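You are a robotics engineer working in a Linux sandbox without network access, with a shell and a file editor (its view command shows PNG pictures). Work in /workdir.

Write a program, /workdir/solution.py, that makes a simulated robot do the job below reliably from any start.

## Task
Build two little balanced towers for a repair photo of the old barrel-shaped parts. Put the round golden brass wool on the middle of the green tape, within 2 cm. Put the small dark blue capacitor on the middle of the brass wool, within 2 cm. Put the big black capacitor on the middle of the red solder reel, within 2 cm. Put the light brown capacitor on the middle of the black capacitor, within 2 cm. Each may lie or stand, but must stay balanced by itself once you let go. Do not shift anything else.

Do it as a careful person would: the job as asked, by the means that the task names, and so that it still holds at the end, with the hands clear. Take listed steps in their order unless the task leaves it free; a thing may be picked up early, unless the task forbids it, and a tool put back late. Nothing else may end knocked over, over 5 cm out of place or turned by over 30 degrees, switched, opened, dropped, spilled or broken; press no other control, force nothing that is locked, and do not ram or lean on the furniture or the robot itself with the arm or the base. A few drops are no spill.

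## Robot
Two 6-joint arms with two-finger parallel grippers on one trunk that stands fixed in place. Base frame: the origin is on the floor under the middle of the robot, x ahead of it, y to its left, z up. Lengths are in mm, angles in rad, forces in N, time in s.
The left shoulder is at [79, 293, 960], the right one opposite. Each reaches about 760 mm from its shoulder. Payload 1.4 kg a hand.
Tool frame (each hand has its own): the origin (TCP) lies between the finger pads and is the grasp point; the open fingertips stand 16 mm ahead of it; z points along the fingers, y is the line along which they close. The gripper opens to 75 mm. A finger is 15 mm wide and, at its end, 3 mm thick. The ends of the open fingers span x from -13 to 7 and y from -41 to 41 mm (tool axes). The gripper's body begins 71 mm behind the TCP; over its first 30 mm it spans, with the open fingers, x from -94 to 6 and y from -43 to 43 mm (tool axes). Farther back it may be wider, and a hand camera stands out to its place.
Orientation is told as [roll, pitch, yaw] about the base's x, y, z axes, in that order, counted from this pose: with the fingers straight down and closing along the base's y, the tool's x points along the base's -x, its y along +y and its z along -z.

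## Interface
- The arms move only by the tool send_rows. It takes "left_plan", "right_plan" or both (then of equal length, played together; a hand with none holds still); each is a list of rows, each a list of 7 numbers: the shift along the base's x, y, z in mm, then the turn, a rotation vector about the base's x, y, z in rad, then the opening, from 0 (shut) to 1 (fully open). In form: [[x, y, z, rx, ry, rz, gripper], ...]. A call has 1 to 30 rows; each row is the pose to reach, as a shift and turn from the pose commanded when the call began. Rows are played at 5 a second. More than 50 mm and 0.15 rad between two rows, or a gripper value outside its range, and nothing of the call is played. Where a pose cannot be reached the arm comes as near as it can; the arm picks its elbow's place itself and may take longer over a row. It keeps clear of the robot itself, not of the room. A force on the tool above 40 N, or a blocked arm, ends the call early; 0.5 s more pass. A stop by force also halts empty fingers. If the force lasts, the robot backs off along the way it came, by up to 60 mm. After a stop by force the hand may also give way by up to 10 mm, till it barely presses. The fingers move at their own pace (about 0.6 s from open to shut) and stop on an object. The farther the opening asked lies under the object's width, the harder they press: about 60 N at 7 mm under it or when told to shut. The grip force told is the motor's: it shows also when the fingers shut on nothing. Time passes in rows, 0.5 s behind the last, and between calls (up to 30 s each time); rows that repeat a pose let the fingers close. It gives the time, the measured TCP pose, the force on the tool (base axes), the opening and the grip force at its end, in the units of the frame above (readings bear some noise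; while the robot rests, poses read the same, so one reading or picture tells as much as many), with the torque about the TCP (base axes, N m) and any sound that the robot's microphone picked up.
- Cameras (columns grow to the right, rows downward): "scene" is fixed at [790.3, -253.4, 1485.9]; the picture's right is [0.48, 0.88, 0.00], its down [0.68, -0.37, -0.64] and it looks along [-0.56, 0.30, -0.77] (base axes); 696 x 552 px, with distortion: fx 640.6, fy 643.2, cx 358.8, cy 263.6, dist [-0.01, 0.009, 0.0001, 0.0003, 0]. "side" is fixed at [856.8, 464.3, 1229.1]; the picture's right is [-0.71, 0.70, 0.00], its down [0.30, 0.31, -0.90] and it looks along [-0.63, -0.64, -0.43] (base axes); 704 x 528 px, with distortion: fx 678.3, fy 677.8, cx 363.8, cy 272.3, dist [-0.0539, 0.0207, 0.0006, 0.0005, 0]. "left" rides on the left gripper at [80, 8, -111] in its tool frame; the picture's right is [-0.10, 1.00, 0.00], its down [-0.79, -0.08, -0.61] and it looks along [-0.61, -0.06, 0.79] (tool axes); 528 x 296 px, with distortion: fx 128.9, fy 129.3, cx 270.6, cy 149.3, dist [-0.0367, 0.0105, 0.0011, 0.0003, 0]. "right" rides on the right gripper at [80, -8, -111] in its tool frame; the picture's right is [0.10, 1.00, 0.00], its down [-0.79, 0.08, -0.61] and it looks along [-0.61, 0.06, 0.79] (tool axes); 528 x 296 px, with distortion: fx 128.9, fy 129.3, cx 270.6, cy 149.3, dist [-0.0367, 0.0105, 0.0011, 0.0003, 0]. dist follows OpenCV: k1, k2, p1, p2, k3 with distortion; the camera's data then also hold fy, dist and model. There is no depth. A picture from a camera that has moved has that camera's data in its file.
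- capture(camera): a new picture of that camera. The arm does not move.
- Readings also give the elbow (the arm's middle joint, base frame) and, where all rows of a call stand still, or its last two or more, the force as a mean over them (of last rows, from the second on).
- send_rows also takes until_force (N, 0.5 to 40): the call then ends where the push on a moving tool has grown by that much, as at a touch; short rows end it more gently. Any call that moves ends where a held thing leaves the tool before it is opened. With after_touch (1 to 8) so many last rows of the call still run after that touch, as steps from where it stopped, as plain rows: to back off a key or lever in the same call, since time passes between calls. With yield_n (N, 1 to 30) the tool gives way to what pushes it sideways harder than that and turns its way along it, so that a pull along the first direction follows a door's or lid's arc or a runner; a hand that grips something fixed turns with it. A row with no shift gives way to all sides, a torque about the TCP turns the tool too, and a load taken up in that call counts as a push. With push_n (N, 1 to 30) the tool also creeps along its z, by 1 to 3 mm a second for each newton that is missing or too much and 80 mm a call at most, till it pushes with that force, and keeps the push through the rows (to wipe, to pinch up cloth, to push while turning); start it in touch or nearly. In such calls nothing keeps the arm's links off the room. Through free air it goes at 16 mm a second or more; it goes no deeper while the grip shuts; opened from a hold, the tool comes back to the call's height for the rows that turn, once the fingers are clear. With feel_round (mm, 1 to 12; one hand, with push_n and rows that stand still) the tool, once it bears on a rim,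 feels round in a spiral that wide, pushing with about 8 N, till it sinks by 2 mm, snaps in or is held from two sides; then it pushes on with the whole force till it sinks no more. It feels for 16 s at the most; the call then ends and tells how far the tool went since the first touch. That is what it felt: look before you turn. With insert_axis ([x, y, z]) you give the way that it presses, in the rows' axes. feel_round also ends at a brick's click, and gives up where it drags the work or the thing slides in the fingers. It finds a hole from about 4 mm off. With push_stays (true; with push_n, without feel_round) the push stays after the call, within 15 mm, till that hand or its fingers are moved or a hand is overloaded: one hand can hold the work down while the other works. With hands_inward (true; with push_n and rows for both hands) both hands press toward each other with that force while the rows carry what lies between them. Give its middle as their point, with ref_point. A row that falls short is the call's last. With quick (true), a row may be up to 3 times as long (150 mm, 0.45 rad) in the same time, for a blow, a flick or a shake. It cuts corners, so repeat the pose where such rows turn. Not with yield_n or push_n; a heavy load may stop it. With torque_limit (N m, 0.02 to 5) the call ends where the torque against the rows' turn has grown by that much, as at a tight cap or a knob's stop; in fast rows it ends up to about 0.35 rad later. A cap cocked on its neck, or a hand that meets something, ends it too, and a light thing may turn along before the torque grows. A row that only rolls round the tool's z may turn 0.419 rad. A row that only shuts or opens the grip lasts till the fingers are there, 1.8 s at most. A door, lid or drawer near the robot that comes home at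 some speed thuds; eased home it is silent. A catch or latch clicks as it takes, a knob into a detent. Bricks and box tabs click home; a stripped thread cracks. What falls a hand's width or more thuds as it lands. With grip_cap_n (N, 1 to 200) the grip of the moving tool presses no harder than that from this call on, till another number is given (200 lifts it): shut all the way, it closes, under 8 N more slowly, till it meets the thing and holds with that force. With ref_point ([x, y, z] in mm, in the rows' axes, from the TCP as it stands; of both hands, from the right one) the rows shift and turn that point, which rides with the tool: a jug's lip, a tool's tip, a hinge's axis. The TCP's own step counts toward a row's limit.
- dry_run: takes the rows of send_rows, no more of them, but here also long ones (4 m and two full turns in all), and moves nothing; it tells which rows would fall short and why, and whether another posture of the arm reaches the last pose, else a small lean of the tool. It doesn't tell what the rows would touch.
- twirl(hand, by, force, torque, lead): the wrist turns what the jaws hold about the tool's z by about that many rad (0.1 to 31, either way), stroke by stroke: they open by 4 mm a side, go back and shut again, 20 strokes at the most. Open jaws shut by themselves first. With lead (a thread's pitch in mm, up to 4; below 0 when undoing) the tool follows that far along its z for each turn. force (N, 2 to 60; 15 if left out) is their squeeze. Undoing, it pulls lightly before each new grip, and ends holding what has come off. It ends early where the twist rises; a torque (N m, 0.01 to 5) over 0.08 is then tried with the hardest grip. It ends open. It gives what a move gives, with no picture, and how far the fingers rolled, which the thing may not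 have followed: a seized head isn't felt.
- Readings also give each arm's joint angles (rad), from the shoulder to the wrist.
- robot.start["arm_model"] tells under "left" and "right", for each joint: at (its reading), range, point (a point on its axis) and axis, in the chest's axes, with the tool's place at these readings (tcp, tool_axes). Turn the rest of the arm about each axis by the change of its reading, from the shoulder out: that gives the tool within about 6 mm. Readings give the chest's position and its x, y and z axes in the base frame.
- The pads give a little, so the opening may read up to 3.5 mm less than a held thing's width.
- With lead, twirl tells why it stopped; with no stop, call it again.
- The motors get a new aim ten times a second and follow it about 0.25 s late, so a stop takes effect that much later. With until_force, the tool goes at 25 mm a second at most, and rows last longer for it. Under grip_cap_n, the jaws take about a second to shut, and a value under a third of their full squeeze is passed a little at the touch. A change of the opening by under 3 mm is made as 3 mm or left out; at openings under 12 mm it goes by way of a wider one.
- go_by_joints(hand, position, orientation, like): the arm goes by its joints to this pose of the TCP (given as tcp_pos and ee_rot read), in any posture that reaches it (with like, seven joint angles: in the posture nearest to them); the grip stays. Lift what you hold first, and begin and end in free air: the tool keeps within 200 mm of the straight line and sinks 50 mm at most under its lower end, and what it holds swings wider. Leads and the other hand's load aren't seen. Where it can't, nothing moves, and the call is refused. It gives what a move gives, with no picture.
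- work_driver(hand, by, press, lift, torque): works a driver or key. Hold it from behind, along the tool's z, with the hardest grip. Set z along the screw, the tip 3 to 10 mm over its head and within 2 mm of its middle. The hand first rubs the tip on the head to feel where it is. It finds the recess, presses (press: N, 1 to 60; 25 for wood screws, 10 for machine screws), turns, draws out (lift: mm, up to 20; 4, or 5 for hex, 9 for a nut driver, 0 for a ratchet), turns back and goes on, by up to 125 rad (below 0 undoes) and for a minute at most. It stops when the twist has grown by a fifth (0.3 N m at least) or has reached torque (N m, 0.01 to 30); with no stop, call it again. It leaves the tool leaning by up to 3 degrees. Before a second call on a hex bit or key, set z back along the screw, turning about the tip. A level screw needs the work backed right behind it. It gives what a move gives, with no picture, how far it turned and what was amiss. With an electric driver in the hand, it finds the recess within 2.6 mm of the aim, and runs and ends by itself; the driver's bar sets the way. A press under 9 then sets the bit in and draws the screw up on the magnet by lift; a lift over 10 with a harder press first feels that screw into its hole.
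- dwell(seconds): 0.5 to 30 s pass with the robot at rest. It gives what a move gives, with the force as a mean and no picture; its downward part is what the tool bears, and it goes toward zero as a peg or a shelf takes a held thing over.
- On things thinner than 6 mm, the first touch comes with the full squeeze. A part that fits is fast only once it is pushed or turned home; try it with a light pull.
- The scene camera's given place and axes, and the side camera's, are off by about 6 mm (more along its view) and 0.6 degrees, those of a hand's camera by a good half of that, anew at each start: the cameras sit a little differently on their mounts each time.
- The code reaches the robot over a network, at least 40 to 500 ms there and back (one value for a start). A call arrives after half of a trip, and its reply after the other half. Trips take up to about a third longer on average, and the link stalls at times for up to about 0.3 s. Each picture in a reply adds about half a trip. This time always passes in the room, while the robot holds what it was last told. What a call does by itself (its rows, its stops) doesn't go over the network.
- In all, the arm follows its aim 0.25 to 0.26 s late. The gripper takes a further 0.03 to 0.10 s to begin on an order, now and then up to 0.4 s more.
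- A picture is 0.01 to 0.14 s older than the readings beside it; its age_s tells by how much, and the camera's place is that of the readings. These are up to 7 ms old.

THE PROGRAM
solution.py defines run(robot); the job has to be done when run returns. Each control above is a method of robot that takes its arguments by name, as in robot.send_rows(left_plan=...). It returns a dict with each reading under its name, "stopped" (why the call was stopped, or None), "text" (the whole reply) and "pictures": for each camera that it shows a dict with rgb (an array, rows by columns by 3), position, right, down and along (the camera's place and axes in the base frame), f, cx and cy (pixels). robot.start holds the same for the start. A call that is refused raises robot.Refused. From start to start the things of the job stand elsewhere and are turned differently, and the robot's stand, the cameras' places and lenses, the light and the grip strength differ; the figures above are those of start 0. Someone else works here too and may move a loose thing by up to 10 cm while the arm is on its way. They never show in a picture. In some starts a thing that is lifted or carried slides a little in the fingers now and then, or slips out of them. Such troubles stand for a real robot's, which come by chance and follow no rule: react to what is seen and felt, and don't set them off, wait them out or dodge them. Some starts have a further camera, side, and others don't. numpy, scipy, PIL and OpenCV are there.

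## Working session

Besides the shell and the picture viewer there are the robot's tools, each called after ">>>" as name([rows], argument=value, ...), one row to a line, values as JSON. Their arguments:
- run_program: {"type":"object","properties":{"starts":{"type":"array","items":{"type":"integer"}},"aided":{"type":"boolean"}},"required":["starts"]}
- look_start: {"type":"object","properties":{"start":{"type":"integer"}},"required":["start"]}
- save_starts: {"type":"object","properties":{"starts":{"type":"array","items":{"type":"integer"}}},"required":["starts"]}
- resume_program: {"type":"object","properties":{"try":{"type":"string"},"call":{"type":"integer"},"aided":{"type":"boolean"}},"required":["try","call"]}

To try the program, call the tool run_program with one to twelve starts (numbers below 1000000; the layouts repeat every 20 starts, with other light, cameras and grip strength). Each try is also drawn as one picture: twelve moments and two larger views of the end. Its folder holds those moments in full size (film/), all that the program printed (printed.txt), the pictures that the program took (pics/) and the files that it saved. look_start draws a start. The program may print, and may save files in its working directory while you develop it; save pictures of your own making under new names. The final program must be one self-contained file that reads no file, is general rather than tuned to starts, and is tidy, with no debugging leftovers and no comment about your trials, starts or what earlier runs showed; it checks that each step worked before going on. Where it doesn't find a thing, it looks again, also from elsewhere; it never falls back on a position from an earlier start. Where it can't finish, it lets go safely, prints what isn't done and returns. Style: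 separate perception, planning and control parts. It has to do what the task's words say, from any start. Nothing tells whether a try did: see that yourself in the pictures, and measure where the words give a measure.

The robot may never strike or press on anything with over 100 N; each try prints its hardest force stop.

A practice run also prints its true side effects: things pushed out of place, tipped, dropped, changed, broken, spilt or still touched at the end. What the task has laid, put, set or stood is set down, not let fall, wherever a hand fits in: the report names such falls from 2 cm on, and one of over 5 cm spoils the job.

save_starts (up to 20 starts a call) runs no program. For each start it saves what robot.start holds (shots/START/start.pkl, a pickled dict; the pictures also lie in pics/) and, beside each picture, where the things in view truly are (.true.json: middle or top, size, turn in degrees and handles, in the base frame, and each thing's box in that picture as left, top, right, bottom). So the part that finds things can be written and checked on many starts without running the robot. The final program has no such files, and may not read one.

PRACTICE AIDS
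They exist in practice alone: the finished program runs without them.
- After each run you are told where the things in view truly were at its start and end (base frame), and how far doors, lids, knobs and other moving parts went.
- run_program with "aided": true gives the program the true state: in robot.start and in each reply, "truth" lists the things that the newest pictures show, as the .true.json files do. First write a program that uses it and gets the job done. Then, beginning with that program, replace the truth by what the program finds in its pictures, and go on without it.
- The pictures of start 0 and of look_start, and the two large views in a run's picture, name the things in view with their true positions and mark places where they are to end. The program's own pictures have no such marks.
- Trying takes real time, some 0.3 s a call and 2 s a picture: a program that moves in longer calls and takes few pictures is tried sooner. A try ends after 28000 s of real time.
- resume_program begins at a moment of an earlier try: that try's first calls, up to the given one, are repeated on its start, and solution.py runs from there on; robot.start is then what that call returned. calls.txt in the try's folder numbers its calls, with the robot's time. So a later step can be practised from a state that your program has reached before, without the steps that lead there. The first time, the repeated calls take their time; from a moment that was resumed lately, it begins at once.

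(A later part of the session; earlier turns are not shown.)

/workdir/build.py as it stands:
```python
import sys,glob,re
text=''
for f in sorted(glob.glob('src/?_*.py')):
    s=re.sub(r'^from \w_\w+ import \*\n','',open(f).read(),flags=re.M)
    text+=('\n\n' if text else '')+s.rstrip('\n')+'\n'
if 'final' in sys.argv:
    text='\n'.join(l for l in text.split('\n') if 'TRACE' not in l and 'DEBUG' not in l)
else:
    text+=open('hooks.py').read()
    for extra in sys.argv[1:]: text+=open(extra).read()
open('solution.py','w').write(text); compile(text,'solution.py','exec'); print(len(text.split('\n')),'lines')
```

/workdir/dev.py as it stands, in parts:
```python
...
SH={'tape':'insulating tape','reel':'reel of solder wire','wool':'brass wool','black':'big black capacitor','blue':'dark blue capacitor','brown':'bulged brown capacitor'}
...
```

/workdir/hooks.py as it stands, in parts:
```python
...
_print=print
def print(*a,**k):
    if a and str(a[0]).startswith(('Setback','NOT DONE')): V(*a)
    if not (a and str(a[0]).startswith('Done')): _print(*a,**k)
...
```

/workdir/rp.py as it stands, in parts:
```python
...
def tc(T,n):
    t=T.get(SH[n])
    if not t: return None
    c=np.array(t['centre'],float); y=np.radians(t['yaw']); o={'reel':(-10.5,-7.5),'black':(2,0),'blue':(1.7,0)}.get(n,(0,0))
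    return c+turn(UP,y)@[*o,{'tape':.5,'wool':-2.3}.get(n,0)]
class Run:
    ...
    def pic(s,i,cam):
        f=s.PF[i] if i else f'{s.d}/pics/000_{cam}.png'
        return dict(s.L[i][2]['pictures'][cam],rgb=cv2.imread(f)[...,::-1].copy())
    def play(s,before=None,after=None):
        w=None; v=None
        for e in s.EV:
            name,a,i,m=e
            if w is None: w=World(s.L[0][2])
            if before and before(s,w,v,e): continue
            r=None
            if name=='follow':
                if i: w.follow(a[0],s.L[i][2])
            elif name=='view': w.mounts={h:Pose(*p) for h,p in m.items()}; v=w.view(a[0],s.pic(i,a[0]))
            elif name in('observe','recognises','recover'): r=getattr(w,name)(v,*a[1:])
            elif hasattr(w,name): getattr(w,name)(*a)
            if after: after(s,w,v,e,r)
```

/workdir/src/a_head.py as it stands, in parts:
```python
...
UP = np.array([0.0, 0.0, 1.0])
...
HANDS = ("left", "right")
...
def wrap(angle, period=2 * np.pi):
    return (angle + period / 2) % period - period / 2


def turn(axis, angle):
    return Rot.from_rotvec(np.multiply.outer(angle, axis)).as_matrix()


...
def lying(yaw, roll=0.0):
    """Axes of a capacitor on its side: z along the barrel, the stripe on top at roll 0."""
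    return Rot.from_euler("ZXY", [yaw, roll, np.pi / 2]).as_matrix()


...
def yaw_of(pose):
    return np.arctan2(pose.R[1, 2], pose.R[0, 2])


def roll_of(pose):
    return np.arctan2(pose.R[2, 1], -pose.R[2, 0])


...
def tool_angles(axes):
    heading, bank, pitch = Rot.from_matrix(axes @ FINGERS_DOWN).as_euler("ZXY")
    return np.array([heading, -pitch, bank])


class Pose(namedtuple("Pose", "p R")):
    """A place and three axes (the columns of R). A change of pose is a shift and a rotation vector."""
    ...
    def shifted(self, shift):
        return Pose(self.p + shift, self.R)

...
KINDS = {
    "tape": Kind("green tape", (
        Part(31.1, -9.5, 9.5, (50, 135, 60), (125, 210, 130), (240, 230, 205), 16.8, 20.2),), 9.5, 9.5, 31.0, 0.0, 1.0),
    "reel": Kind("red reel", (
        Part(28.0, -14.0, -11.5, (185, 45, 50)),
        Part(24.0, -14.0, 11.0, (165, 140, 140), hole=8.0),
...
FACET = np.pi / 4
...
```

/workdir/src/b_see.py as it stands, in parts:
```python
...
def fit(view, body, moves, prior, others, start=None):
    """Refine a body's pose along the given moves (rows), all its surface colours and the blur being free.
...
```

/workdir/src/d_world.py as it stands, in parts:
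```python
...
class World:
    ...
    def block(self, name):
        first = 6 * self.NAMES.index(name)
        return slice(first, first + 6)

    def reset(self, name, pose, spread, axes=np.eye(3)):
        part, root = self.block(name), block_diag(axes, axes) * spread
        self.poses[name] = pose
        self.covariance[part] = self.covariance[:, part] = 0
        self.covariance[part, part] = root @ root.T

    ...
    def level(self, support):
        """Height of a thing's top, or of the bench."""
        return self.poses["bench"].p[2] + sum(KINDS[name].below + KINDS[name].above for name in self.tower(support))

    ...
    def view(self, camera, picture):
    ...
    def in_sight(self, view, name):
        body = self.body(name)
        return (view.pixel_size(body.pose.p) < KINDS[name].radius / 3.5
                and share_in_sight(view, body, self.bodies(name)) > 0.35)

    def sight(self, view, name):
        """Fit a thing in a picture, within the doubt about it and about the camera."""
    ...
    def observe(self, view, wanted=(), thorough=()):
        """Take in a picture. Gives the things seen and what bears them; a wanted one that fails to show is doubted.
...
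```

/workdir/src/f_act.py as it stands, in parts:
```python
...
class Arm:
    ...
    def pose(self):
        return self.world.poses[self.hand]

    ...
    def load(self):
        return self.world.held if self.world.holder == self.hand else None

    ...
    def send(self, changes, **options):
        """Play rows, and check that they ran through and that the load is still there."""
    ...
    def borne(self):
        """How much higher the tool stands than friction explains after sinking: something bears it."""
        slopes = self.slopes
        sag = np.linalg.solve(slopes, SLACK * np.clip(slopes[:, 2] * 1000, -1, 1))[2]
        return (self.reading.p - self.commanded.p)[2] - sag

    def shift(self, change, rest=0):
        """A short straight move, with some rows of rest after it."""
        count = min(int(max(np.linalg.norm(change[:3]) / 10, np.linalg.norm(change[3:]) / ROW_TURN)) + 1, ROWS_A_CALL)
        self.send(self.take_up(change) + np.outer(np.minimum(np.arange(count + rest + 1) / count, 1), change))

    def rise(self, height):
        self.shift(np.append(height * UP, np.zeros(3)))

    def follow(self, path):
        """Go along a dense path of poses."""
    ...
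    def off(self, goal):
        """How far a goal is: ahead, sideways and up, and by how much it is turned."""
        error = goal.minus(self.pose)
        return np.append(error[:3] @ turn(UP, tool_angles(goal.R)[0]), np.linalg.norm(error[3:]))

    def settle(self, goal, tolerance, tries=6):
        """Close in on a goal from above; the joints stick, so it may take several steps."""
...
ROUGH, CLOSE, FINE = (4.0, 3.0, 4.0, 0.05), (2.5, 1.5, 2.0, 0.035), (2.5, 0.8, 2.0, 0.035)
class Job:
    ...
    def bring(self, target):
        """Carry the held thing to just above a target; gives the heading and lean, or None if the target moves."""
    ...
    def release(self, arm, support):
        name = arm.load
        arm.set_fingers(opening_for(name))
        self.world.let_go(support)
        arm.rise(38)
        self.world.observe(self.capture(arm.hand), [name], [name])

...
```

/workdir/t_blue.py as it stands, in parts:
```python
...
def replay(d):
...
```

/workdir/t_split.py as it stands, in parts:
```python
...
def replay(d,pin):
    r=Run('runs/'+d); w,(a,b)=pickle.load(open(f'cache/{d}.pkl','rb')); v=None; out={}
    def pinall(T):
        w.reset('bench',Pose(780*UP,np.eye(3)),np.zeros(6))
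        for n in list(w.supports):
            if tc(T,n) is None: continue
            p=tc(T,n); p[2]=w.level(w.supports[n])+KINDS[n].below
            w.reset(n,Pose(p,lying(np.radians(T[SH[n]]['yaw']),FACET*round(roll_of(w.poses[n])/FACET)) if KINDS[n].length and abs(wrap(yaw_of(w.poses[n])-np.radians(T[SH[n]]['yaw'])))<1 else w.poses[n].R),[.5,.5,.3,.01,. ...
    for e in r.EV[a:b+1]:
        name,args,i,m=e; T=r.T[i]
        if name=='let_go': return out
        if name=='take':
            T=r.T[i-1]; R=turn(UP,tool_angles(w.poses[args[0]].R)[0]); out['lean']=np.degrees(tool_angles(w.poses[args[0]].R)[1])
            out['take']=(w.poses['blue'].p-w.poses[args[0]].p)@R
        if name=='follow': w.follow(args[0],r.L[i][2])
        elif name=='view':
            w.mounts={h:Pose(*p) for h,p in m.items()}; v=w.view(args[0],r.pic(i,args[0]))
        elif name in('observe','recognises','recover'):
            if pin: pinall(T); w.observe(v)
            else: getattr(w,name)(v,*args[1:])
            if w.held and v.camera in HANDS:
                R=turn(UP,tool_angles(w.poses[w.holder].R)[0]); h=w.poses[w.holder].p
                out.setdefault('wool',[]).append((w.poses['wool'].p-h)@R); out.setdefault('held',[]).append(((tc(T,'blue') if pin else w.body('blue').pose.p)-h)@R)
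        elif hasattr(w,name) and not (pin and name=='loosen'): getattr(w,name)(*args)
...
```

```bash
cd /workdir; for d in 030_start40 030_start55 030_start48 021_start34; do echo == $d; awk '/PLAN blue/{p=1} p' runs/$d/verb.txt | awk '/let go blue/{print; exit} {print}' | grep -E "^#|seen|asked|let go" | tail -26 | cut -c1-190; done
```

```text
== 030_start40
#53 l 14 [  23.2 -264.1   46.9] [ -0.3   0.1 -35.1] -> [ 478.9 -122.2  883.5] F [-7.3, 7.2, -1.2] w 15.2 
#54 capture left
   seen ['tape', 'wool'] err [-2.1 -1.4 -2.   1.2 -0.5 -0.3] held [-4.1  0.  13.2] est [-19.4   6.9  37.6] true [-23.5   6.9  34.3] tilt 3
#55 l 4 [  8.  -18.2 -17.7] [0.2 0.1 0.9] -> [ 486.6 -141.9  866. ] F [-6.6, 6.7, -0.3] w 15.2 
      asked [  7.4 -19.1 -17.5] miss [ 0.6 -0.2  0. ] deg [-0.1 -0.  -0.2] borne -2.6
#56 capture left
   seen ['tape', 'wool'] err [-2.3 -1.1 -2.8  0.8 -0.6 -0.1] held [-4.1  0.  13.2] est [ 1.  -0.1 19.2] true [-3.9  0.5 16.3] tilt 3
#57 l 2 [ -0.8   0.8 -13.1] [ 0.1  0.1 -0. ] -> [ 487.  -142.   857.7] F [-0.3, 0.5, 2.0] w 15.2 
      asked [ 0.  0. -8.] miss [ 0.3  0.2 -0.3] deg [ 0.2 -0.1  0.2] borne 1.3
#58 capture left
   seen ['tape', 'wool'] err [-1.5 -1.1 -3.2  0.7 -0.4 -0.1] held [-4.1  0.  13.2] est [ 2.2  0.6 10.4] true [-3.2  1.3  8.3] tilt 3
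#59 capture scene
#60 capture side
#61 l 4 [-0.2  0.2 -5.3] [ 0.1  0.1 -0. ] -> [ 487.2 -141.9  854.1] F [0.5, 0.0, 2.2] w 15.2 
      asked [-0.  -0.  -3.6] miss [ 0.1  0.2 -0. ] deg [0. 0. 0.] borne 2.6
#62 l 4 [-0.6 -0.5 -2.4] [ 0. -0.  0.] -> [ 486.3 -142.4  850.5] F [0.9, 0.1, 0.5] w 15.2 
      asked [-0.6 -0.5 -2.3] miss [-0.2 -0.2 -1.3] deg [0. 0. 0.] borne 1.0
#63 l 4 [-0.   0.  -2.2] [ 0.  0. -0.] -> [ 488.5 -144.1  850.1] F [2.0, -2.7, 1.5] w 15.2 
      asked [ 0.  0. -2.] miss [2.7 0.5 1.6] deg [-0.6 -0.6  0.1] borne 2.5
#64 l 4 [ 1.9 -2.  -1.1] [-0.6 -0.6  0. ] -> [ 489.  -144.6  849.9] F [-1.7, 2.7, 1.6] w 15.2 
      asked [-0. -0. -2.] miss [0.7 0.  1.8] deg [-0.1 -0.  -0.1] borne 3.3
#65 l 1 [0.  0.  3.3] [0. 0. 0.] -> [ 489.  -144.6  850.1] F [-4.4, 3.7, 0.7] w 15.2 
#66 capture left
   seen ['tape'] err [-1.5 -1.7 -3.3  0.7 -0.4 -0.1] held [-4.1  0.  13.2] est [6.2 0.1 2.9] true [-0.3  0.1  0.3] tilt 2
#67 l 3 [0. 0. 0.] [0. 0. 0.] -> [ 489.7 -144.6  850. ] F [3.2, -2.0, 1.4] w 34.0 
   let go blue est [6.6 0.6 2.8] true [-0.3  0.1  0.3] tilt 0 held [-4.1  0.  13.2] call 68
== 030_start55
   seen ['brown', 'reel', 'tape', 'wool'] err [-3.7 -5.1 -7.1 -3.6  2.7  3.8] held [-1.2  0.  14.6] est [-17.5  15.6  32.4] true [-18.8  14.5  34.3] tilt 2
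#60 r 4 [ 20.3  -4.  -27.9] [-0.5  1.9  0.8] -> [552.1 -64.3 880.2] F [-12.2, -5.3, -0.2] w 15.4 
      asked [ 23.1  -4.5 -12.3] miss [0.4 0.6 0.4] deg [ 0.1 -0.1  0.3] borne -1.7
#61 capture right
   seen ['brown', 'reel', 'tape', 'wool'] err [-1.7 -5.7 -6.6 -3.2  3.3  3.9] held [-1.2  0.  14.6] est [ 2.2 -0.1 21. ] true [-1.  -0.7 24.3] tilt 3
#62 r 3 [-1.5 -0.9 -1.9] [ 0.5 -1.1  0. ] -> [549.9 -65.9 867. ] F [7.9, 4.1, 0.1] w 15.4 
      asked [ -1.9  -1.1 -10. ] miss [-0.5 -0.3 -3.2] deg [-0.2  0.4 -0.1] borne -14.3
#63 capture right
   seen ['brown', 'reel', 'tape', 'wool'] err [-2.4 -5.8 -7.3 -3.4  3.3  4.2] held [-1.2  0.  14.6] est [-0.8  0.1  7. ] true [-4.7 -0.8  9.3] tilt 2
#64 capture scene
#65 capture side
#66 r 4 [ -1.7  -0.8 -12.9] [-0.5  1.  -0. ] -> [549.8 -65.9 863.9] F [1.9, 1.2, 0.9] w 15.4 
      asked [-0.   0.  -2.5] miss [-0.1  0.1 -0.6] deg [ 0.1 -0.1 -0. ] borne -4.9
#67 r 4 [-0.5 -0.2 -5.7] [-0.1  0.2 -0. ] -> [549.5 -66.2 861.6] F [1.1, 1.0, 2.5] w 15.4 
      asked [ 0. -0. -2.] miss [-0.4 -0.1 -0.3] deg [-0.  -0.  -0.1] borne -1.7
#68 r 4 [-0.7 -0.3 -4. ] [-0.1  0.2 -0. ] -> [549.1 -66.8 856.9] F [3.0, 1.7, 1.8] w 15.4 
      asked [-0.  0. -2.] miss [-0.7 -0.3 -2.7] deg [-0.   0.1  0. ] borne -2.8
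#69 r 4 [-0.7 -0.3 -4.8] [-0.1  0.1 -0. ] -> [549.9 -66.1 856.7] F [-0.8, 0.6, 1.7] w 15.4 
      asked [-0.  0. -2.] miss [1.  0.2 1.8] deg [ 0.2 -0.4  0. ] borne 1.7
#70 r 4 [ 0.6  0.3 -2.3] [ 0.1 -0.2  0. ] -> [550.  -66.1 856.4] F [-1.7, -0.3, 3.0] w 15.4 
      asked [-0.  0. -2.] miss [ 0.1 -0.1  1.7] deg [0. 0. 0.] borne 3.6
#71 r 1 [0.  0.  3.6] [0. 0. 0.] -> [550.1 -66.4 856.8] F [-4.8, -1.7, 0.9] w 15.4 
#72 capture right
   seen ['brown', 'reel', 'tape', 'wool'] err [-2.  -5.6 -7.4 -3.1  3.5  4.1] held [-1.2  0.  14.6] est [-0.9 -0.8 -3.4] true [-4.6 -0.8  0.3] tilt 3
#73 r 3 [0. 0. 0.] [0. 0. 0.] -> [550.  -66.4 856.6] F [-3.1, -0.2, 1.0] w 34.5 
   let go blue est [-1.  -0.7 -3.6] true [-4.6 -0.8  0.3] tilt 0 held [-1.2  0.  14.6] call 74
== 030_start48
      asked [ 0.  0. 30.] miss [-0.5 -0.6 -1.7] deg [ 0.1  0.2 -0.1] borne -16.8
#52 l 2 [ 0.  0. 24.] [0. 0. 0.] -> [496.8  77.4 854.2] F [-2.2, 0.5, -2.8] w 15.2 
#53 l 14 [ -61.1 -258.2   21.2] [  0.1  -0.3 -22.5] -> [ 440.9 -179.9  887.9] F [-7.3, 10.0, -0.8] w 15.2 
#54 capture left
   seen ['tape', 'wool'] err [ 0.6  8.  -6.   2.9  0.7 -0. ] held [-1.9  0.  13.3] est [-21.6   7.8  35.7] true [-18.8   8.3  36.3] tilt 2
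#55 l 4 [  8.5 -21.3 -15.6] [-0.   0.   0.2] -> [ 449.7 -200.6  873.4] F [-7.8, 10.6, -0.3] w 15.2 
      asked [  8.3 -21.5 -15.6] miss [-0.3  0.9  1.1] deg [ 0.  -0.  -0.3] borne -4.3
#56 capture left
   seen ['tape', 'wool'] err [ 1.5  9.8 -6.6  2.1  0.8 -0.9] held [-1.9  0.  13.3] est [-0.9  2.9 20.6] true [ 2.8  3.  20.3] tilt 2
#57 l 2 [-2.4 -2.  -9.4] [1.1 0.7 0.6] -> [ 446.7 -203.6  863.2] F [-1.8, 2.3, 0.0] w 15.2 
      asked [-2.4 -2.  -9.4] miss [ 0.4 -1.1 -0.8] deg [-0.1 -0.1  0.2] borne -5.3
#58 capture left
   seen ['tape', 'wool'] err [ 1.6  9.8 -6.3  2.1  0.8 -0.9] held [-1.9  0.  13.3] est [-0.8 -1.1 10.5] true [ 2.5 -0.6 10.3] tilt 1
#59 capture scene
#60 capture side
#61 l 4 [  0.8   4.  -11.1] [ 0.3  0.3 -0.2] -> [ 447.5 -202.4  857.1] F [-1.9, 1.2, 1.7] w 15.2 
      asked [ 0.8  0.7 -3.7] miss [-0.4  0.3 -2.4] deg [ 0.2  0.2 -0. ] borne -0.3
#62 l 4 [-0.3  0.4 -3.1] [ 0.1  0.1 -0. ] -> [ 447.6 -201.4  854.1] F [0.7, -2.1, 1.1] w 15.2 
      asked [-0. -0. -2.] miss [-0.7  0.7 -1. ] deg [0.1 0.1 0.1] borne -0.1
#63 l 4 [-0.6  0.7 -3.8] [ 0.2  0.1 -0. ] -> [ 448.7 -202.6  852.7] F [-3.6, 4.6, 1.1] w 15.2 
      asked [-0. -0. -2.] miss [1.6 0.1 0.6] deg [-0.5 -0.4  0. ] borne 2.3
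#64 l 1 [0.  0.  2.3] [0. 0. 0.] -> [ 448.3 -202.4  852.8] F [-5.6, 6.8, 0.7] w 15.2 
#65 capture left
   seen ['tape', 'wool'] err [ 0.3  8.3 -6.4  2.3  0.3 -1.1] held [-1.9  0.  13.3] est [-0.5 -1.  -0.1] true [ 2.5 -0.6  0.3] tilt 1
#66 l 3 [0. 0. 0.] [0. 0. 0.] -> [ 448.6 -203.1  853.6] F [1.7, -3.1, 0.1] w 34.0 
   let go blue est [ 0.2 -1.2  0.8] true [ 3.9 -0.5  0.3] tilt 0 held [-1.9  0.  13.3] call 67
== 021_start34
#64 capture right
   seen ['black', 'blue', 'brown', 'tape'] err [ 1.6 -1.9 -2.8 -3.4  0.3 -0.4] 
#65 r 4 [  7.4  -2.6 -19.9] [ 1.7 -0.6  0.1] -> [397.   32.2 817.5] F [1.9, 3.1, 3.1] w 34.1 
      asked [  8.1  -2.9 -18.7] miss [-0.8 -0.  -4. ] deg [-0.4  0.3  0.2] borne -1.3
#66 capture right
   seen ['black', 'blue', 'brown'] err [ 1.7 -1.9 -3.  -3.4  0.3 -0.4] 
#67 r 2 [12.8  4.8 -2.3] [ 0.7 -0.7  0. ] -> [407.   33.6 811.2] F [-7.2, -6.5, 0.6] w 34.1 
      asked [ 7.6 -0.4 -5.5] miss [ 2.2  2.  -0.8] deg [ 0.1 -0.4 -0.2] borne -5.4
#68 r 2 [-3.1 -0.7  5.9] [ 0.4 -0.4 -0.1] -> [406.   32.6 810.1] F [3.3, 3.7, -1.3] w 34.1 
      asked [-2.3 -1.8  0. ] miss [ 1.3  0.8 -1.1] deg [0.  0.2 0. ] borne -12.4
#69 r 4 [-1.7 -2.5 -9.6] [-0.6  0.6 -0. ] -> [405.5  32.6 807.4] F [1.7, 2.1, 1.0] w 34.1 
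      asked [-0.  -0.8 -2.5] miss [-0.5  0.8 -0.2] deg [ 0.2 -0.1  0.1] borne -5.5
#70 r 4 [-0.5 -1.2 -3.9] [-0.2  0.2  0. ] -> [404.7  31.3 803.6] F [0.0, 1.5, 1.4] w 34.1 
      asked [-0.  -0.8 -2. ] miss [-0.7 -0.5 -1.8] deg [-0.1  0.   0. ] borne -5.3
#71 r 4 [-1.4 -1.3 -7.6] [-0.5  0.5 -0. ] -> [404.2  30.6 801.4] F [-2.9, -1.9, 1.5] w 34.1 
      asked [ 0.  0. -2.] miss [-0.5 -0.7 -0.2] deg [-0.1  0.2 -0.1] borne 0.1
#72 r 4 [-0.1 -0.1 -2.3] [-0.  0. -0.] -> [404.2  30.7 801.2] F [-0.1, 0.2, 4.1] w 34.1 
      asked [ 0.  0. -2.] miss [-0.   0.1  1.8] deg [0. 0. 0.] borne 2.1
#73 r 1 [0.  0.  2.1] [0. 0. 0.] -> [404.3  30.7 801.4] F [-1.0, 0.4, 2.6] w 34.1 
#74 r 3 [0. 0. 0.] [0. 0. 0.] -> [404.7  30.9 801.6] F [0.2, 0.9, 3.1] w 15.5 
#75 capture right
#76 r 5 [ 4.8  4.6 45.5] [ 1.1 -1.1  0. ] -> [404.8  30.6 829.2] F [-2.3, -3.1, -3.4] w 15.5 
      asked [ 0.  0. 30.] miss [ 0.1 -0.3 -2.4] deg [-0.5  0.3 -0.1] borne -17.5
#77 r 1 [ 0.  0. 12.] [0. 0. 0.] -> [404.4  29.8 840.4] F [0.8, 0.0, -1.9] w 15.5 
#78 r 3 [0 0 0] [0. 0. 0.] -> [493.7 -56.5 898.5] F [-5.3, -2.9, -1.5] w 0.0 
   let go blue  held [-1.4  0.  10.3] call 79
```

```bash
cd /workdir; export OMP_NUM_THREADS=1 OPENBLAS_NUM_THREADS=1; cat > t_depth.py <<'E'
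# how good is the distance that a thing's apparent size gives? hand pose from bearings of pinned things
from rp import *
import os
from scipy.optimize import least_squares
res=[]
for d in sys.argv[1:]:
    d=os.path.basename(d).replace('.pkl','')
    r=Run('runs/'+d); w,(a,b)=pickle.load(open(f'cache/{d}.pkl','rb')); v=None
    def pinall(T):
        w.reset('bench',Pose(780*UP,np.eye(3)),np.zeros(6))
        for n in list(w.supports):
            if tc(T,n) is None: continue
            p=tc(T,n); p[2]=w.level(w.supports[n])+KINDS[n].below
            w.reset(n,Pose(p,lying(np.radians(T[SH[n]]['yaw']),FACET*round(roll_of(w.poses[n])/FACET)) if KINDS[n].length and abs(wrap(yaw_of(w.poses[n])-np.radians(T[SH[n]]['yaw'])))<1 else w.poses[n].R),[.5,.5,.3,.01,.01,.02])
    try:
      for e in r.EV[a:b+1]:
        name,args,i,m=e; T=r.T[i]
        if name=='let_go': break
        if name=='follow': w.follow(args[0],r.L[i][2])
        elif name=='view':
            w.mounts={h:Pose(*p) for h,p in m.items()}; v=w.view(args[0],r.pic(i,args[0]))
        elif name in('observe','recognises','recover'):
            pinall(T); seen=w.observe(v)
            if v.camera in HANDS:
                c=v.pose.p; B=w.block(v.camera)
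                for n in seen:
                    if not w.in_sight(v,n): continue
                    s=w.sight(v,n)
                    if s:
                        dist=np.linalg.norm(w.poses[n].p-c); sd=np.sqrt((s.rows@w.covariance@s.rows.T)[2,2])
                        res.append((d,i,n,len(seen),dist,sd,*s.fit.amounts[:3],np.sqrt(s.fit.covariance[2,2]),bool(w.held)))
        elif hasattr(w,name) and name!='loosen': getattr(w,name)(*args)
    except Exception as x: print(d,repr(x))
pickle.dump(res,open('/tmp/depth_%d.pkl'%os.getpid(),'wb'))
E
rm -f /tmp/depth_*.pkl; time (ls cache/0[23]*.pkl cache/01[34678]*.pkl | xargs -n 10 -P 2 python3 t_depth.py); cat > t_depth2.py <<'E'
import pickle,glob,numpy as np
R=sum([pickle.load(open(f,'rb')) for f in glob.glob('/tmp/depth_*.pkl')],[])
for n in('tape','reel','wool','blue','black','brown'):
  for lo,hi in((0,200),(200,400)):
    a=np.array([r[3:] for r in R if r[2]==n and r[3]>=3 and lo<r[4]<hi],float)
    if len(a)>3: print(n,lo,len(a),'dist %.0f prior sd %.1f'%(a[:,1].mean(),a[:,2].mean()),'depth resid mean %.2f sd %.2f  (%% %.2f %.2f) fit sd %.1f'%(a[:,5].mean(),a[:,5].std(),100*(a[:,5]/a[:,1]).mean(),100*(a[:,5]/a[:,1]).std(),np.median(a[:,6])),'across',a[:,3:5].mean(0).round(2),a[:,3:5].std(0).round(2))
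E
python3 t_depth2.py
```

```text
tape 0 100 dist 183 prior sd 1.5 depth resid mean 1.65 sd 4.48  (% 0.85 2.37) fit sd 0.9 across [0.2  0.07] [0.34 0.26]
tape 200 79 dist 245 prior sd 1.6 depth resid mean 0.38 sd 4.88  (% 0.16 1.90) fit sd 1.4 across [0.12 0.05] [0.36 0.29]
reel 0 17 dist 175 prior sd 1.5 depth resid mean 0.12 sd 2.23  (% 0.07 1.22) fit sd 0.3 across [0.   0.02] [0.05 0.05]
reel 200 166 dist 294 prior sd 1.1 depth resid mean -0.93 sd 3.98  (% -0.36 1.38) fit sd 1.7 across [-0.02 -0.01] [0.29 0.14]
wool 0 124 dist 172 prior sd 1.7 depth resid mean -0.09 sd 3.45  (% -0.06 2.05) fit sd 1.2 across [-0.64  0.14] [0.51 0.64]
wool 200 44 dist 253 prior sd 1.5 depth resid mean 0.26 sd 4.74  (% 0.21 1.61) fit sd 1.6 across [-0.23 -0.21] [0.71 0.47]
blue 0 57 dist 172 prior sd 1.1 depth resid mean 0.17 sd 4.14  (% 0.10 2.39) fit sd 2.0 across [0.04 0.06] [0.17 0.29]
blue 200 24 dist 208 prior sd 1.6 depth resid mean 1.31 sd 4.50  (% 0.63 2.16) fit sd 3.0 across [0.09 0.03] [0.45 0.38]
black 0 16 dist 156 prior sd 1.5 depth resid mean 0.98 sd 2.05  (% 0.65 1.51) fit sd 0.7 across [-0.03  0.02] [0.18 0.13]
black 200 99 dist 311 prior sd 1.0 depth resid mean -1.24 sd 7.32  (% -0.36 2.42) fit sd 2.5 across [0.   0.11] [0.46 0.3 ]
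brown 0 20 dist 153 prior sd 1.3 depth resid mean 3.36 sd 3.77  (% 2.06 2.17) fit sd 0.6 across [-0.   0.1] [0.12 0.26]
brown 200 87 dist 264 prior sd 1.1 depth resid mean 2.06 sd 6.99  (% 0.96 2.80) fit sd 2.9 across [ 0.09 -0.02] [0.32 0.29]
real	3m36.422s
user	6m24.868s
sys	0m4.793s
```

```bash
cd /workdir; cat >> t_depth2.py <<'E'
for d in sorted({r[0] for r in R}):
    print(d,*[n+' '+' '.join('%.1f%s'%(100*r[8]/r[4],'h'*r[-1]) for r in R if r[0]==d and r[2]==n and r[3]>=3 and r[4]<300) +' |' for n in('tape','reel','blue')])
import json
print({tuple(t['size']) for f in glob.glob('shots/*/pics/*scene*.true.json') for t in json.load(open(f))['things'] if t['name'] in('insulating tape','dark blue capacitor','brass wool')})
E
python3 t_depth2.py | tail -42
```

```text
brown 0 20 dist 153 prior sd 1.3 depth resid mean 3.36 sd 3.77  (% 2.06 2.17) fit sd 0.6 across [-0.   0.1] [0.12 0.26]
brown 200 87 dist 264 prior sd 1.1 depth resid mean 2.06 sd 6.99  (% 0.96 2.80) fit sd 2.9 across [ 0.09 -0.02] [0.32 0.29]
013_start10 tape -0.4 -1.0 -0.6 1.8h 0.9h 0.0h -0.5h | reel -0.0 0.4 0.3 -1.2h -1.5h -1.5h | blue -0.2 -1.6 -2.0 |
013_start11 tape 0.3 0.9 5.8h 9.2h 9.0h 6.0h | reel 0.9 0.2 -0.1h | blue -3.1 -0.5 |
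013_start12 tape  | reel -0.4 0.8 1.3 -2.8h -1.9h -2.0h -0.6h | blue -1.7 -3.5 -1.0 |
013_start13 tape 2.0h 0.2h -0.3h 5.6h | reel 2.4 2.3 2.1 | blue 2.3 1.3 1.5 |
014_start14 tape -3.3 -1.4 -1.7 4.2h 0.2h -0.2h -1.1h | reel 0.3h -0.2h -1.2h | blue -1.5 -1.7 -1.2 |
014_start15 tape 0.4h 0.0h 5.2h 7.9h 0.6h | reel -0.7 0.2 -1.8h | blue -0.4 -6.6 |
014_start16 tape 2.9h 4.8h 5.1h 4.7h | reel 0.1 3.6 | blue 0.8 2.3 -0.8 |
014_start17 tape 1.2h 1.8h 0.7h 1.3h | reel 1.5 | blue 4.0 3.7 3.0 |
014_start18 tape 2.6h 5.5h 5.4h 5.9h | reel  | blue 1.7 0.4 0.4 |
014_start19 tape -1.9 -1.7 0.1h 0.3h 0.3h 1.5h | reel  | blue 3.0 -3.4 -0.4 |
014_start2 tape 1.0h 1.4h 1.2h -0.9h | reel  | blue -1.6 |
016_start20 tape  | reel  | blue  |
016_start22 tape 0.6h 1.0h 0.5h -0.1h | reel  | blue  |
016_start25 tape  | reel 0.3 2.1 3.1 | blue 1.7 2.6 3.2 |
016_start26 tape -1.7 -1.4 -1.2 -1.2h -1.3h -1.0h -1.3h | reel -2.7 -2.3 -2.4 -3.1h -2.9h -2.8h -2.8h | blue -3.3 -0.3 -1.8 |
017_start27 tape -2.7 -2.2 -2.9 0.1h -0.3h -0.8h -0.7h | reel -1.6h -2.0h -2.5h -1.9h | blue -0.3 0.3 -0.4 |
017_start28 tape -1.7 -1.5 -1.3 0.6h 0.3h -0.4h 0.2h | reel -1.5 -0.6 -0.5 | blue 1.4 -1.5 -2.5 |
017_start29 tape 2.7 2.0 3.3 -1.3h -1.0h -0.7h -0.9h | reel -0.8 -0.3 -0.6 -0.3h 0.6h 0.6h 0.4h | blue 0.4 -1.4 -0.3 |
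018_start30 tape -0.7 1.4 1.5 1.9h 0.8h -0.1h -0.6h | reel -1.6h -0.7h -1.2h | blue 6.0 6.3 5.8 |
018_start32 tape 0.5 0.1 0.1 6.1h 1.7h 3.4h 1.7h | reel -1.8 -2.2 -1.8h -1.5h -1.5h -1.7h | blue -0.8 -3.2 -3.7 |
021_start20 tape  | reel  | blue 0.2 -0.6 0.6 |
021_start33 tape -2.0 -1.2 -1.3 2.0h 3.1h 0.6h 2.3h | reel 0.6 0.5 0.6 | blue 2.5 0.0 2.3 |
021_start34 tape 0.1 0.2 1.6 -1.6h -1.5h -1.2h 0.1h | reel 0.4 1.6 0.7 0.0h 0.3h 0.6h 0.3h | blue -1.0 0.0 -0.0 |
025_start33 tape -0.8 -1.1 -0.6 -0.0h 0.2h 1.3h 0.5h | reel 0.6 0.3 0.4 0.1h | blue 0.3 1.1 0.6 |
025_start35 tape -0.8 -0.8 -0.5 -0.2h 3.0h 2.7h 1.2h | reel 0.0 0.5 0.4 | blue 1.9 0.9 0.5 |
025_start36 tape -0.1 -0.9 -0.6 2.0h 4.3h 3.4h 1.7h | reel  | blue 2.6 5.7 4.8 |
025_start37 tape -2.5 -0.1 2.4 1.8h 0.4h 0.1h -0.0h | reel -0.6 0.2 | blue 0.4 -0.8 0.7 |
030_start40 tape  | reel  | blue 0.2 |
030_start41 tape -0.5 -0.1h -0.5h -0.3h | reel  | blue -0.4 |
030_start42 tape -0.5h 0.0h 0.4h 0.1h | reel  | blue  |
030_start43 tape -2.1h | reel 1.9 0.1h | blue 0.6 |
030_start44 tape -0.1h 0.4h -0.8h -1.3h | reel  | blue  |
030_start45 tape  | reel 1.9 | blue 1.2 |
030_start46 tape -0.1 0.4h 0.8h | reel -1.0 -2.6h -3.0h -2.4h -2.4h | blue -2.0 |
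030_start47 tape -1.4h -2.0h -2.1h -1.7h | reel -2.3h -2.3h -1.5h -1.7h | blue 0.8 |
030_start48 tape  | reel 1.3 | blue 0.6 |
030_start49 tape 0.1h | reel 0.7 0.8h | blue -1.1 |
030_start50 tape -0.8 -0.4h -0.7h -0.6h -0.8h | reel -0.4 -0.4h -0.2h -0.5h | blue -0.1 |
030_start55 tape -0.8h -0.3h -0.8h -0.6h | reel 0.8 | blue -3.1 |
{(48.0, 46.0, 29.0), (62.0, 62.0, 19.0), (28.0, 16.0, 16.0)}
```

```bash
cd /workdir; export OMP_NUM_THREADS=1 OPENBLAS_NUM_THREADS=1; cat > t_blue2.py <<'E'
from t_blue import *
res=[]
for d in sys.argv[1:]:
    d=os.path.basename(d).replace('.pkl','')
    try: out,end,est,lean,w=replay(d)
    except Exception as x: continue
    res.append((d,lean,out,end,est))
pickle.dump(res,open('/tmp/blue_%d.pkl'%os.getpid(),'wb'))
E
rm -f /tmp/blue_*; time (ls cache/*.pkl | xargs -n 13 -P 2 python3 t_blue2.py); cat > t_blue3.py <<'E'
import pickle,glob,numpy as np
np.set_printoptions(precision=2,suppress=True,linewidth=200)
R=sorted(sum([pickle.load(open(f,'rb')) for f in glob.glob('/tmp/blue_*.pkl')],[]),key=lambda r:r[0])
A=[]
for d,lean,out,end,est in R:
    hand=[o for o in out]
    A.append((lean,out[-2][2][0],(out[-2][1]+out[-2][2])[0],out[-1][2][0],(out[-1][1]+out[-1][2])[0],end[0],est[0],end[1],est[1]))
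A=np.array(A); N='lean true_pre est_pre true_touch est_touch true_end est_end true_y est_y'.split()
for n,a in zip(N,A.T): print('%-10s mean %5.2f sd %.2f'%(n,a.mean(),a.std()))
print('err pre',(A[:,2]-A[:,1]).mean(),(A[:,2]-A[:,1]).std(),'err touch',(A[:,4]-A[:,3]).mean(),(A[:,4]-A[:,3]).std())
print('true move',(A[:,3]-A[:,1]).mean(),(A[:,3]-A[:,1]).std(),'est move',(A[:,4]-A[:,2]).mean(),(A[:,4]-A[:,2]).std())
X=np.column_stack([np.ones(len(A)),A[:,2],A[:,4],A[:,0]-28]); c=np.linalg.lstsq(X,A[:,5],rcond=None)[0]; print(c,(A[:,5]-X@c).std(),len(A))
print(A[np.argsort(A[:,5])][:,:7].round(1))
E
python3 t_blue3.py
```

```text
lean       mean 28.70 sd 7.90
true_pre   mean -0.03 sd 1.99
est_pre    mean -0.40 sd 1.73
true_touch mean  0.13 sd 2.70
est_touch  mean -0.03 sd 3.16
true_end   mean  0.13 sd 2.70
est_end    mean -0.50 sd 3.38
true_y     mean -0.72 sd 1.04
est_y      mean -0.35 sd 0.79
err pre -0.37584905311417205 2.1636104003399734 err touch -0.15516743792781396 2.661892521878037
true move 0.15476680366065174 1.7714002990484183 est move 0.37544841884700975 2.171473125889314
[ 0.14 -0.01  0.52 -0.01] 2.164264502825766 50
[[32.5 -3.9 -1.4 -5.9 -0.6 -5.9 -0.3]
 [23.3 -2.8 -3.7 -4.7 -5.8 -4.7 -5.9]
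 [25.2 -4.7 -0.8 -4.6 -0.9 -4.6 -1. ]
 [25.3 -1.4 -1.  -4.5 -4.5 -4.5 -4.8]
 [14.5 -1.1 -1.8 -3.3 -4.3 -3.3 -6. ]
 [19.  -2.  -1.1 -3.3 -2.4 -3.3 -2.5]
 [29.4 -1.2 -1.8 -3.2 -3.6 -3.2 -3.4]
 [25.1 -1.1  0.1 -3.2 -2.  -3.2 -1.9]
 [30.7 -0.3  1.7 -3.1  1.2 -3.1  0. ]
 [17.6 -0.5 -0.7 -2.7 -2.6 -2.7 -3.7]
 [18.3 -2.5 -2.1 -2.5 -3.1 -2.5 -4.5]
 [29.8 -0.9 -0.4 -2.2 -3.2 -2.2 -3.1]
 [34.8 -1.2 -0.2 -2.2  0.5 -2.2  0.6]
 [24.8 -3.3 -2.  -1.9 -1.6 -1.9 -2.9]
 [29.7 -1.7 -4.4 -1.9 -5.9 -1.9 -6.7]
 [39.4 -0.4 -1.2 -1.1  2.1 -1.1  0.3]
 [34.7 -0.9  0.3 -0.9  0.  -0.9 -0.9]
 [23.9  0.3 -0.1 -0.5 -1.4 -0.5 -1.6]
 [38.2  1.7 -4.  -0.5 -5.9 -0.5 -7.5]
 [41.1 -1.1  0.1 -0.3  1.8 -0.3  1.5]
 [41.5 -3.2  2.2 -0.3  6.2 -0.3  6.6]
 [25.5 -1.3 -0.4 -0.2  1.1 -0.2  0.7]
 [34.4  0.5  1.7 -0.1  0.  -0.1 -0. ]
 [19.5 -1.7 -2.8 -0.1 -1.8 -0.1 -2.7]
 [30.6  0.1 -0.3 -0.1 -0.2 -0.1 -0.2]
 [25.2  1.1  0.1  0.1 -1.7  0.1 -1.6]
 [30.4 -1.   0.1  0.4  1.4  0.4 -2. ]
 [31.5 -3.2 -1.2  1.   6.2  1.   6.6]
 [19.2 -0.1  0.5  1.1  0.7  1.1 -1.2]
 [30.2  1.2 -1.6  1.2 -1.2  1.2 -1.1]
 [29.1  1.3 -0.   1.4  0.4  1.4 -1.3]
 [35.   1.7 -0.8  1.5 -1.8  1.5 -1.8]
 [25.2  2.5  0.2  1.7 -0.3  1.7 -1.2]
 [25.7  1.  -0.2  1.7 -0.7  1.7 -0.4]
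 [34.7 -0.1 -0.7  1.8  1.6  1.8  1. ]
 [13.8  3.   0.2  2.1 -0.9  2.1 -0.6]
 [36.6  0.4 -0.7  2.3  0.8  2.3  1.1]
 [26.8  3.  -0.2  2.3  1.4  2.3 -0.4]
 [45.7  2.5 -0.8  2.5 -0.5  2.5  0.2]
 [35.9  1.3  0.   2.5  4.4  2.5  4.3]
 [20.   2.1 -2.   2.6 -2.6  2.6 -3.2]
 [24.2  1.9 -0.2  2.8 -0.   2.8  0.3]
 [36.   1.5  2.3  3.   4.9  3.   4.7]
 [13.8  4.2  0.   3.2 -1.   3.2 -1.6]
 [36.3  1.   0.8  3.3  2.8  3.3  3. ]
 [25.  -0.5 -1.5  3.8  3.2  3.8  3.6]
 [42.   3.2  0.7  3.8  0.8  3.8  0.8]
 [41.6  2.7  2.5  4.1  3.2  4.1  1.6]
 [22.1  0.8  0.3  4.8  4.3  4.8  4.3]
 [20.   1.5  6.4  4.8  9.9  4.8  9.9]]
real	3m23.469s
user	6m25.351s
sys	0m4.004s
```

```bash
cd /workdir; cat > x_low.py <<'E'

# experiment: lower blue on the wool again and again, with and without correcting the drift ahead
STEPS=STEPS[:2]
def lower2(self,goal,beyond,firmness,mode):
    for _ in range(25):
        ahead,sideways,up,_=self.off(goal)
        if self.borne()>firmness+0.6*max(-up-1,0):
            self.send([np.append(self.borne()*UP,np.zeros(3))]); return True
        if up>beyond: break
        down=min(-2.0,0.35*up)
        s=sideways*(abs(sideways)>0.6 and up<-2.5)
        a={0:0,1:np.clip(ahead,.6*down,-.6*down)*(abs(ahead)>.6),2:np.clip(ahead,1.2*down,-1.2*down)*(abs(ahead)>.6)}[mode]
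        self.shift(np.append(turn(UP,tool_angles(goal.R)[0])@[a,s,down],np.zeros(3)),rest=2)
    return False
_put=Job.put
def put(s,target):
    arm=s.arms[s.world.holder]
    if s.world.held=='blue' and target.support:
        angles=None
        while not angles: angles=s.bring(target)
        goal=lambda g=0.:s.planner.release(target,*angles).shifted(g*UP)
        out={0:[],1:[],2:[]}; rng=np.random.default_rng(0)
        for k in range(18):
            arm.settle(goal(20),CLOSE); arm.settle(goal(11),CLOSE); arm.settle(goal(10),CLOSE)
            pre=arm.off(goal())[0]; ok=lower2(arm,goal(),6.,2.,k%3)
            out[k%3].append((pre,*arm.off(goal())[:3],ok))
            arm.rise(25); arm.shift(np.append(rng.normal(0,5,3)*[1,1,0],np.zeros(3)))
        pickle.dump(out,open('low.pkl','wb'))
        for m,a in out.items(): _print(m,np.array(a)[:,1])
    return _put(s,target)
Job.put=put
E
python3 build.py x_low.py
```

```text
1767 lines
```

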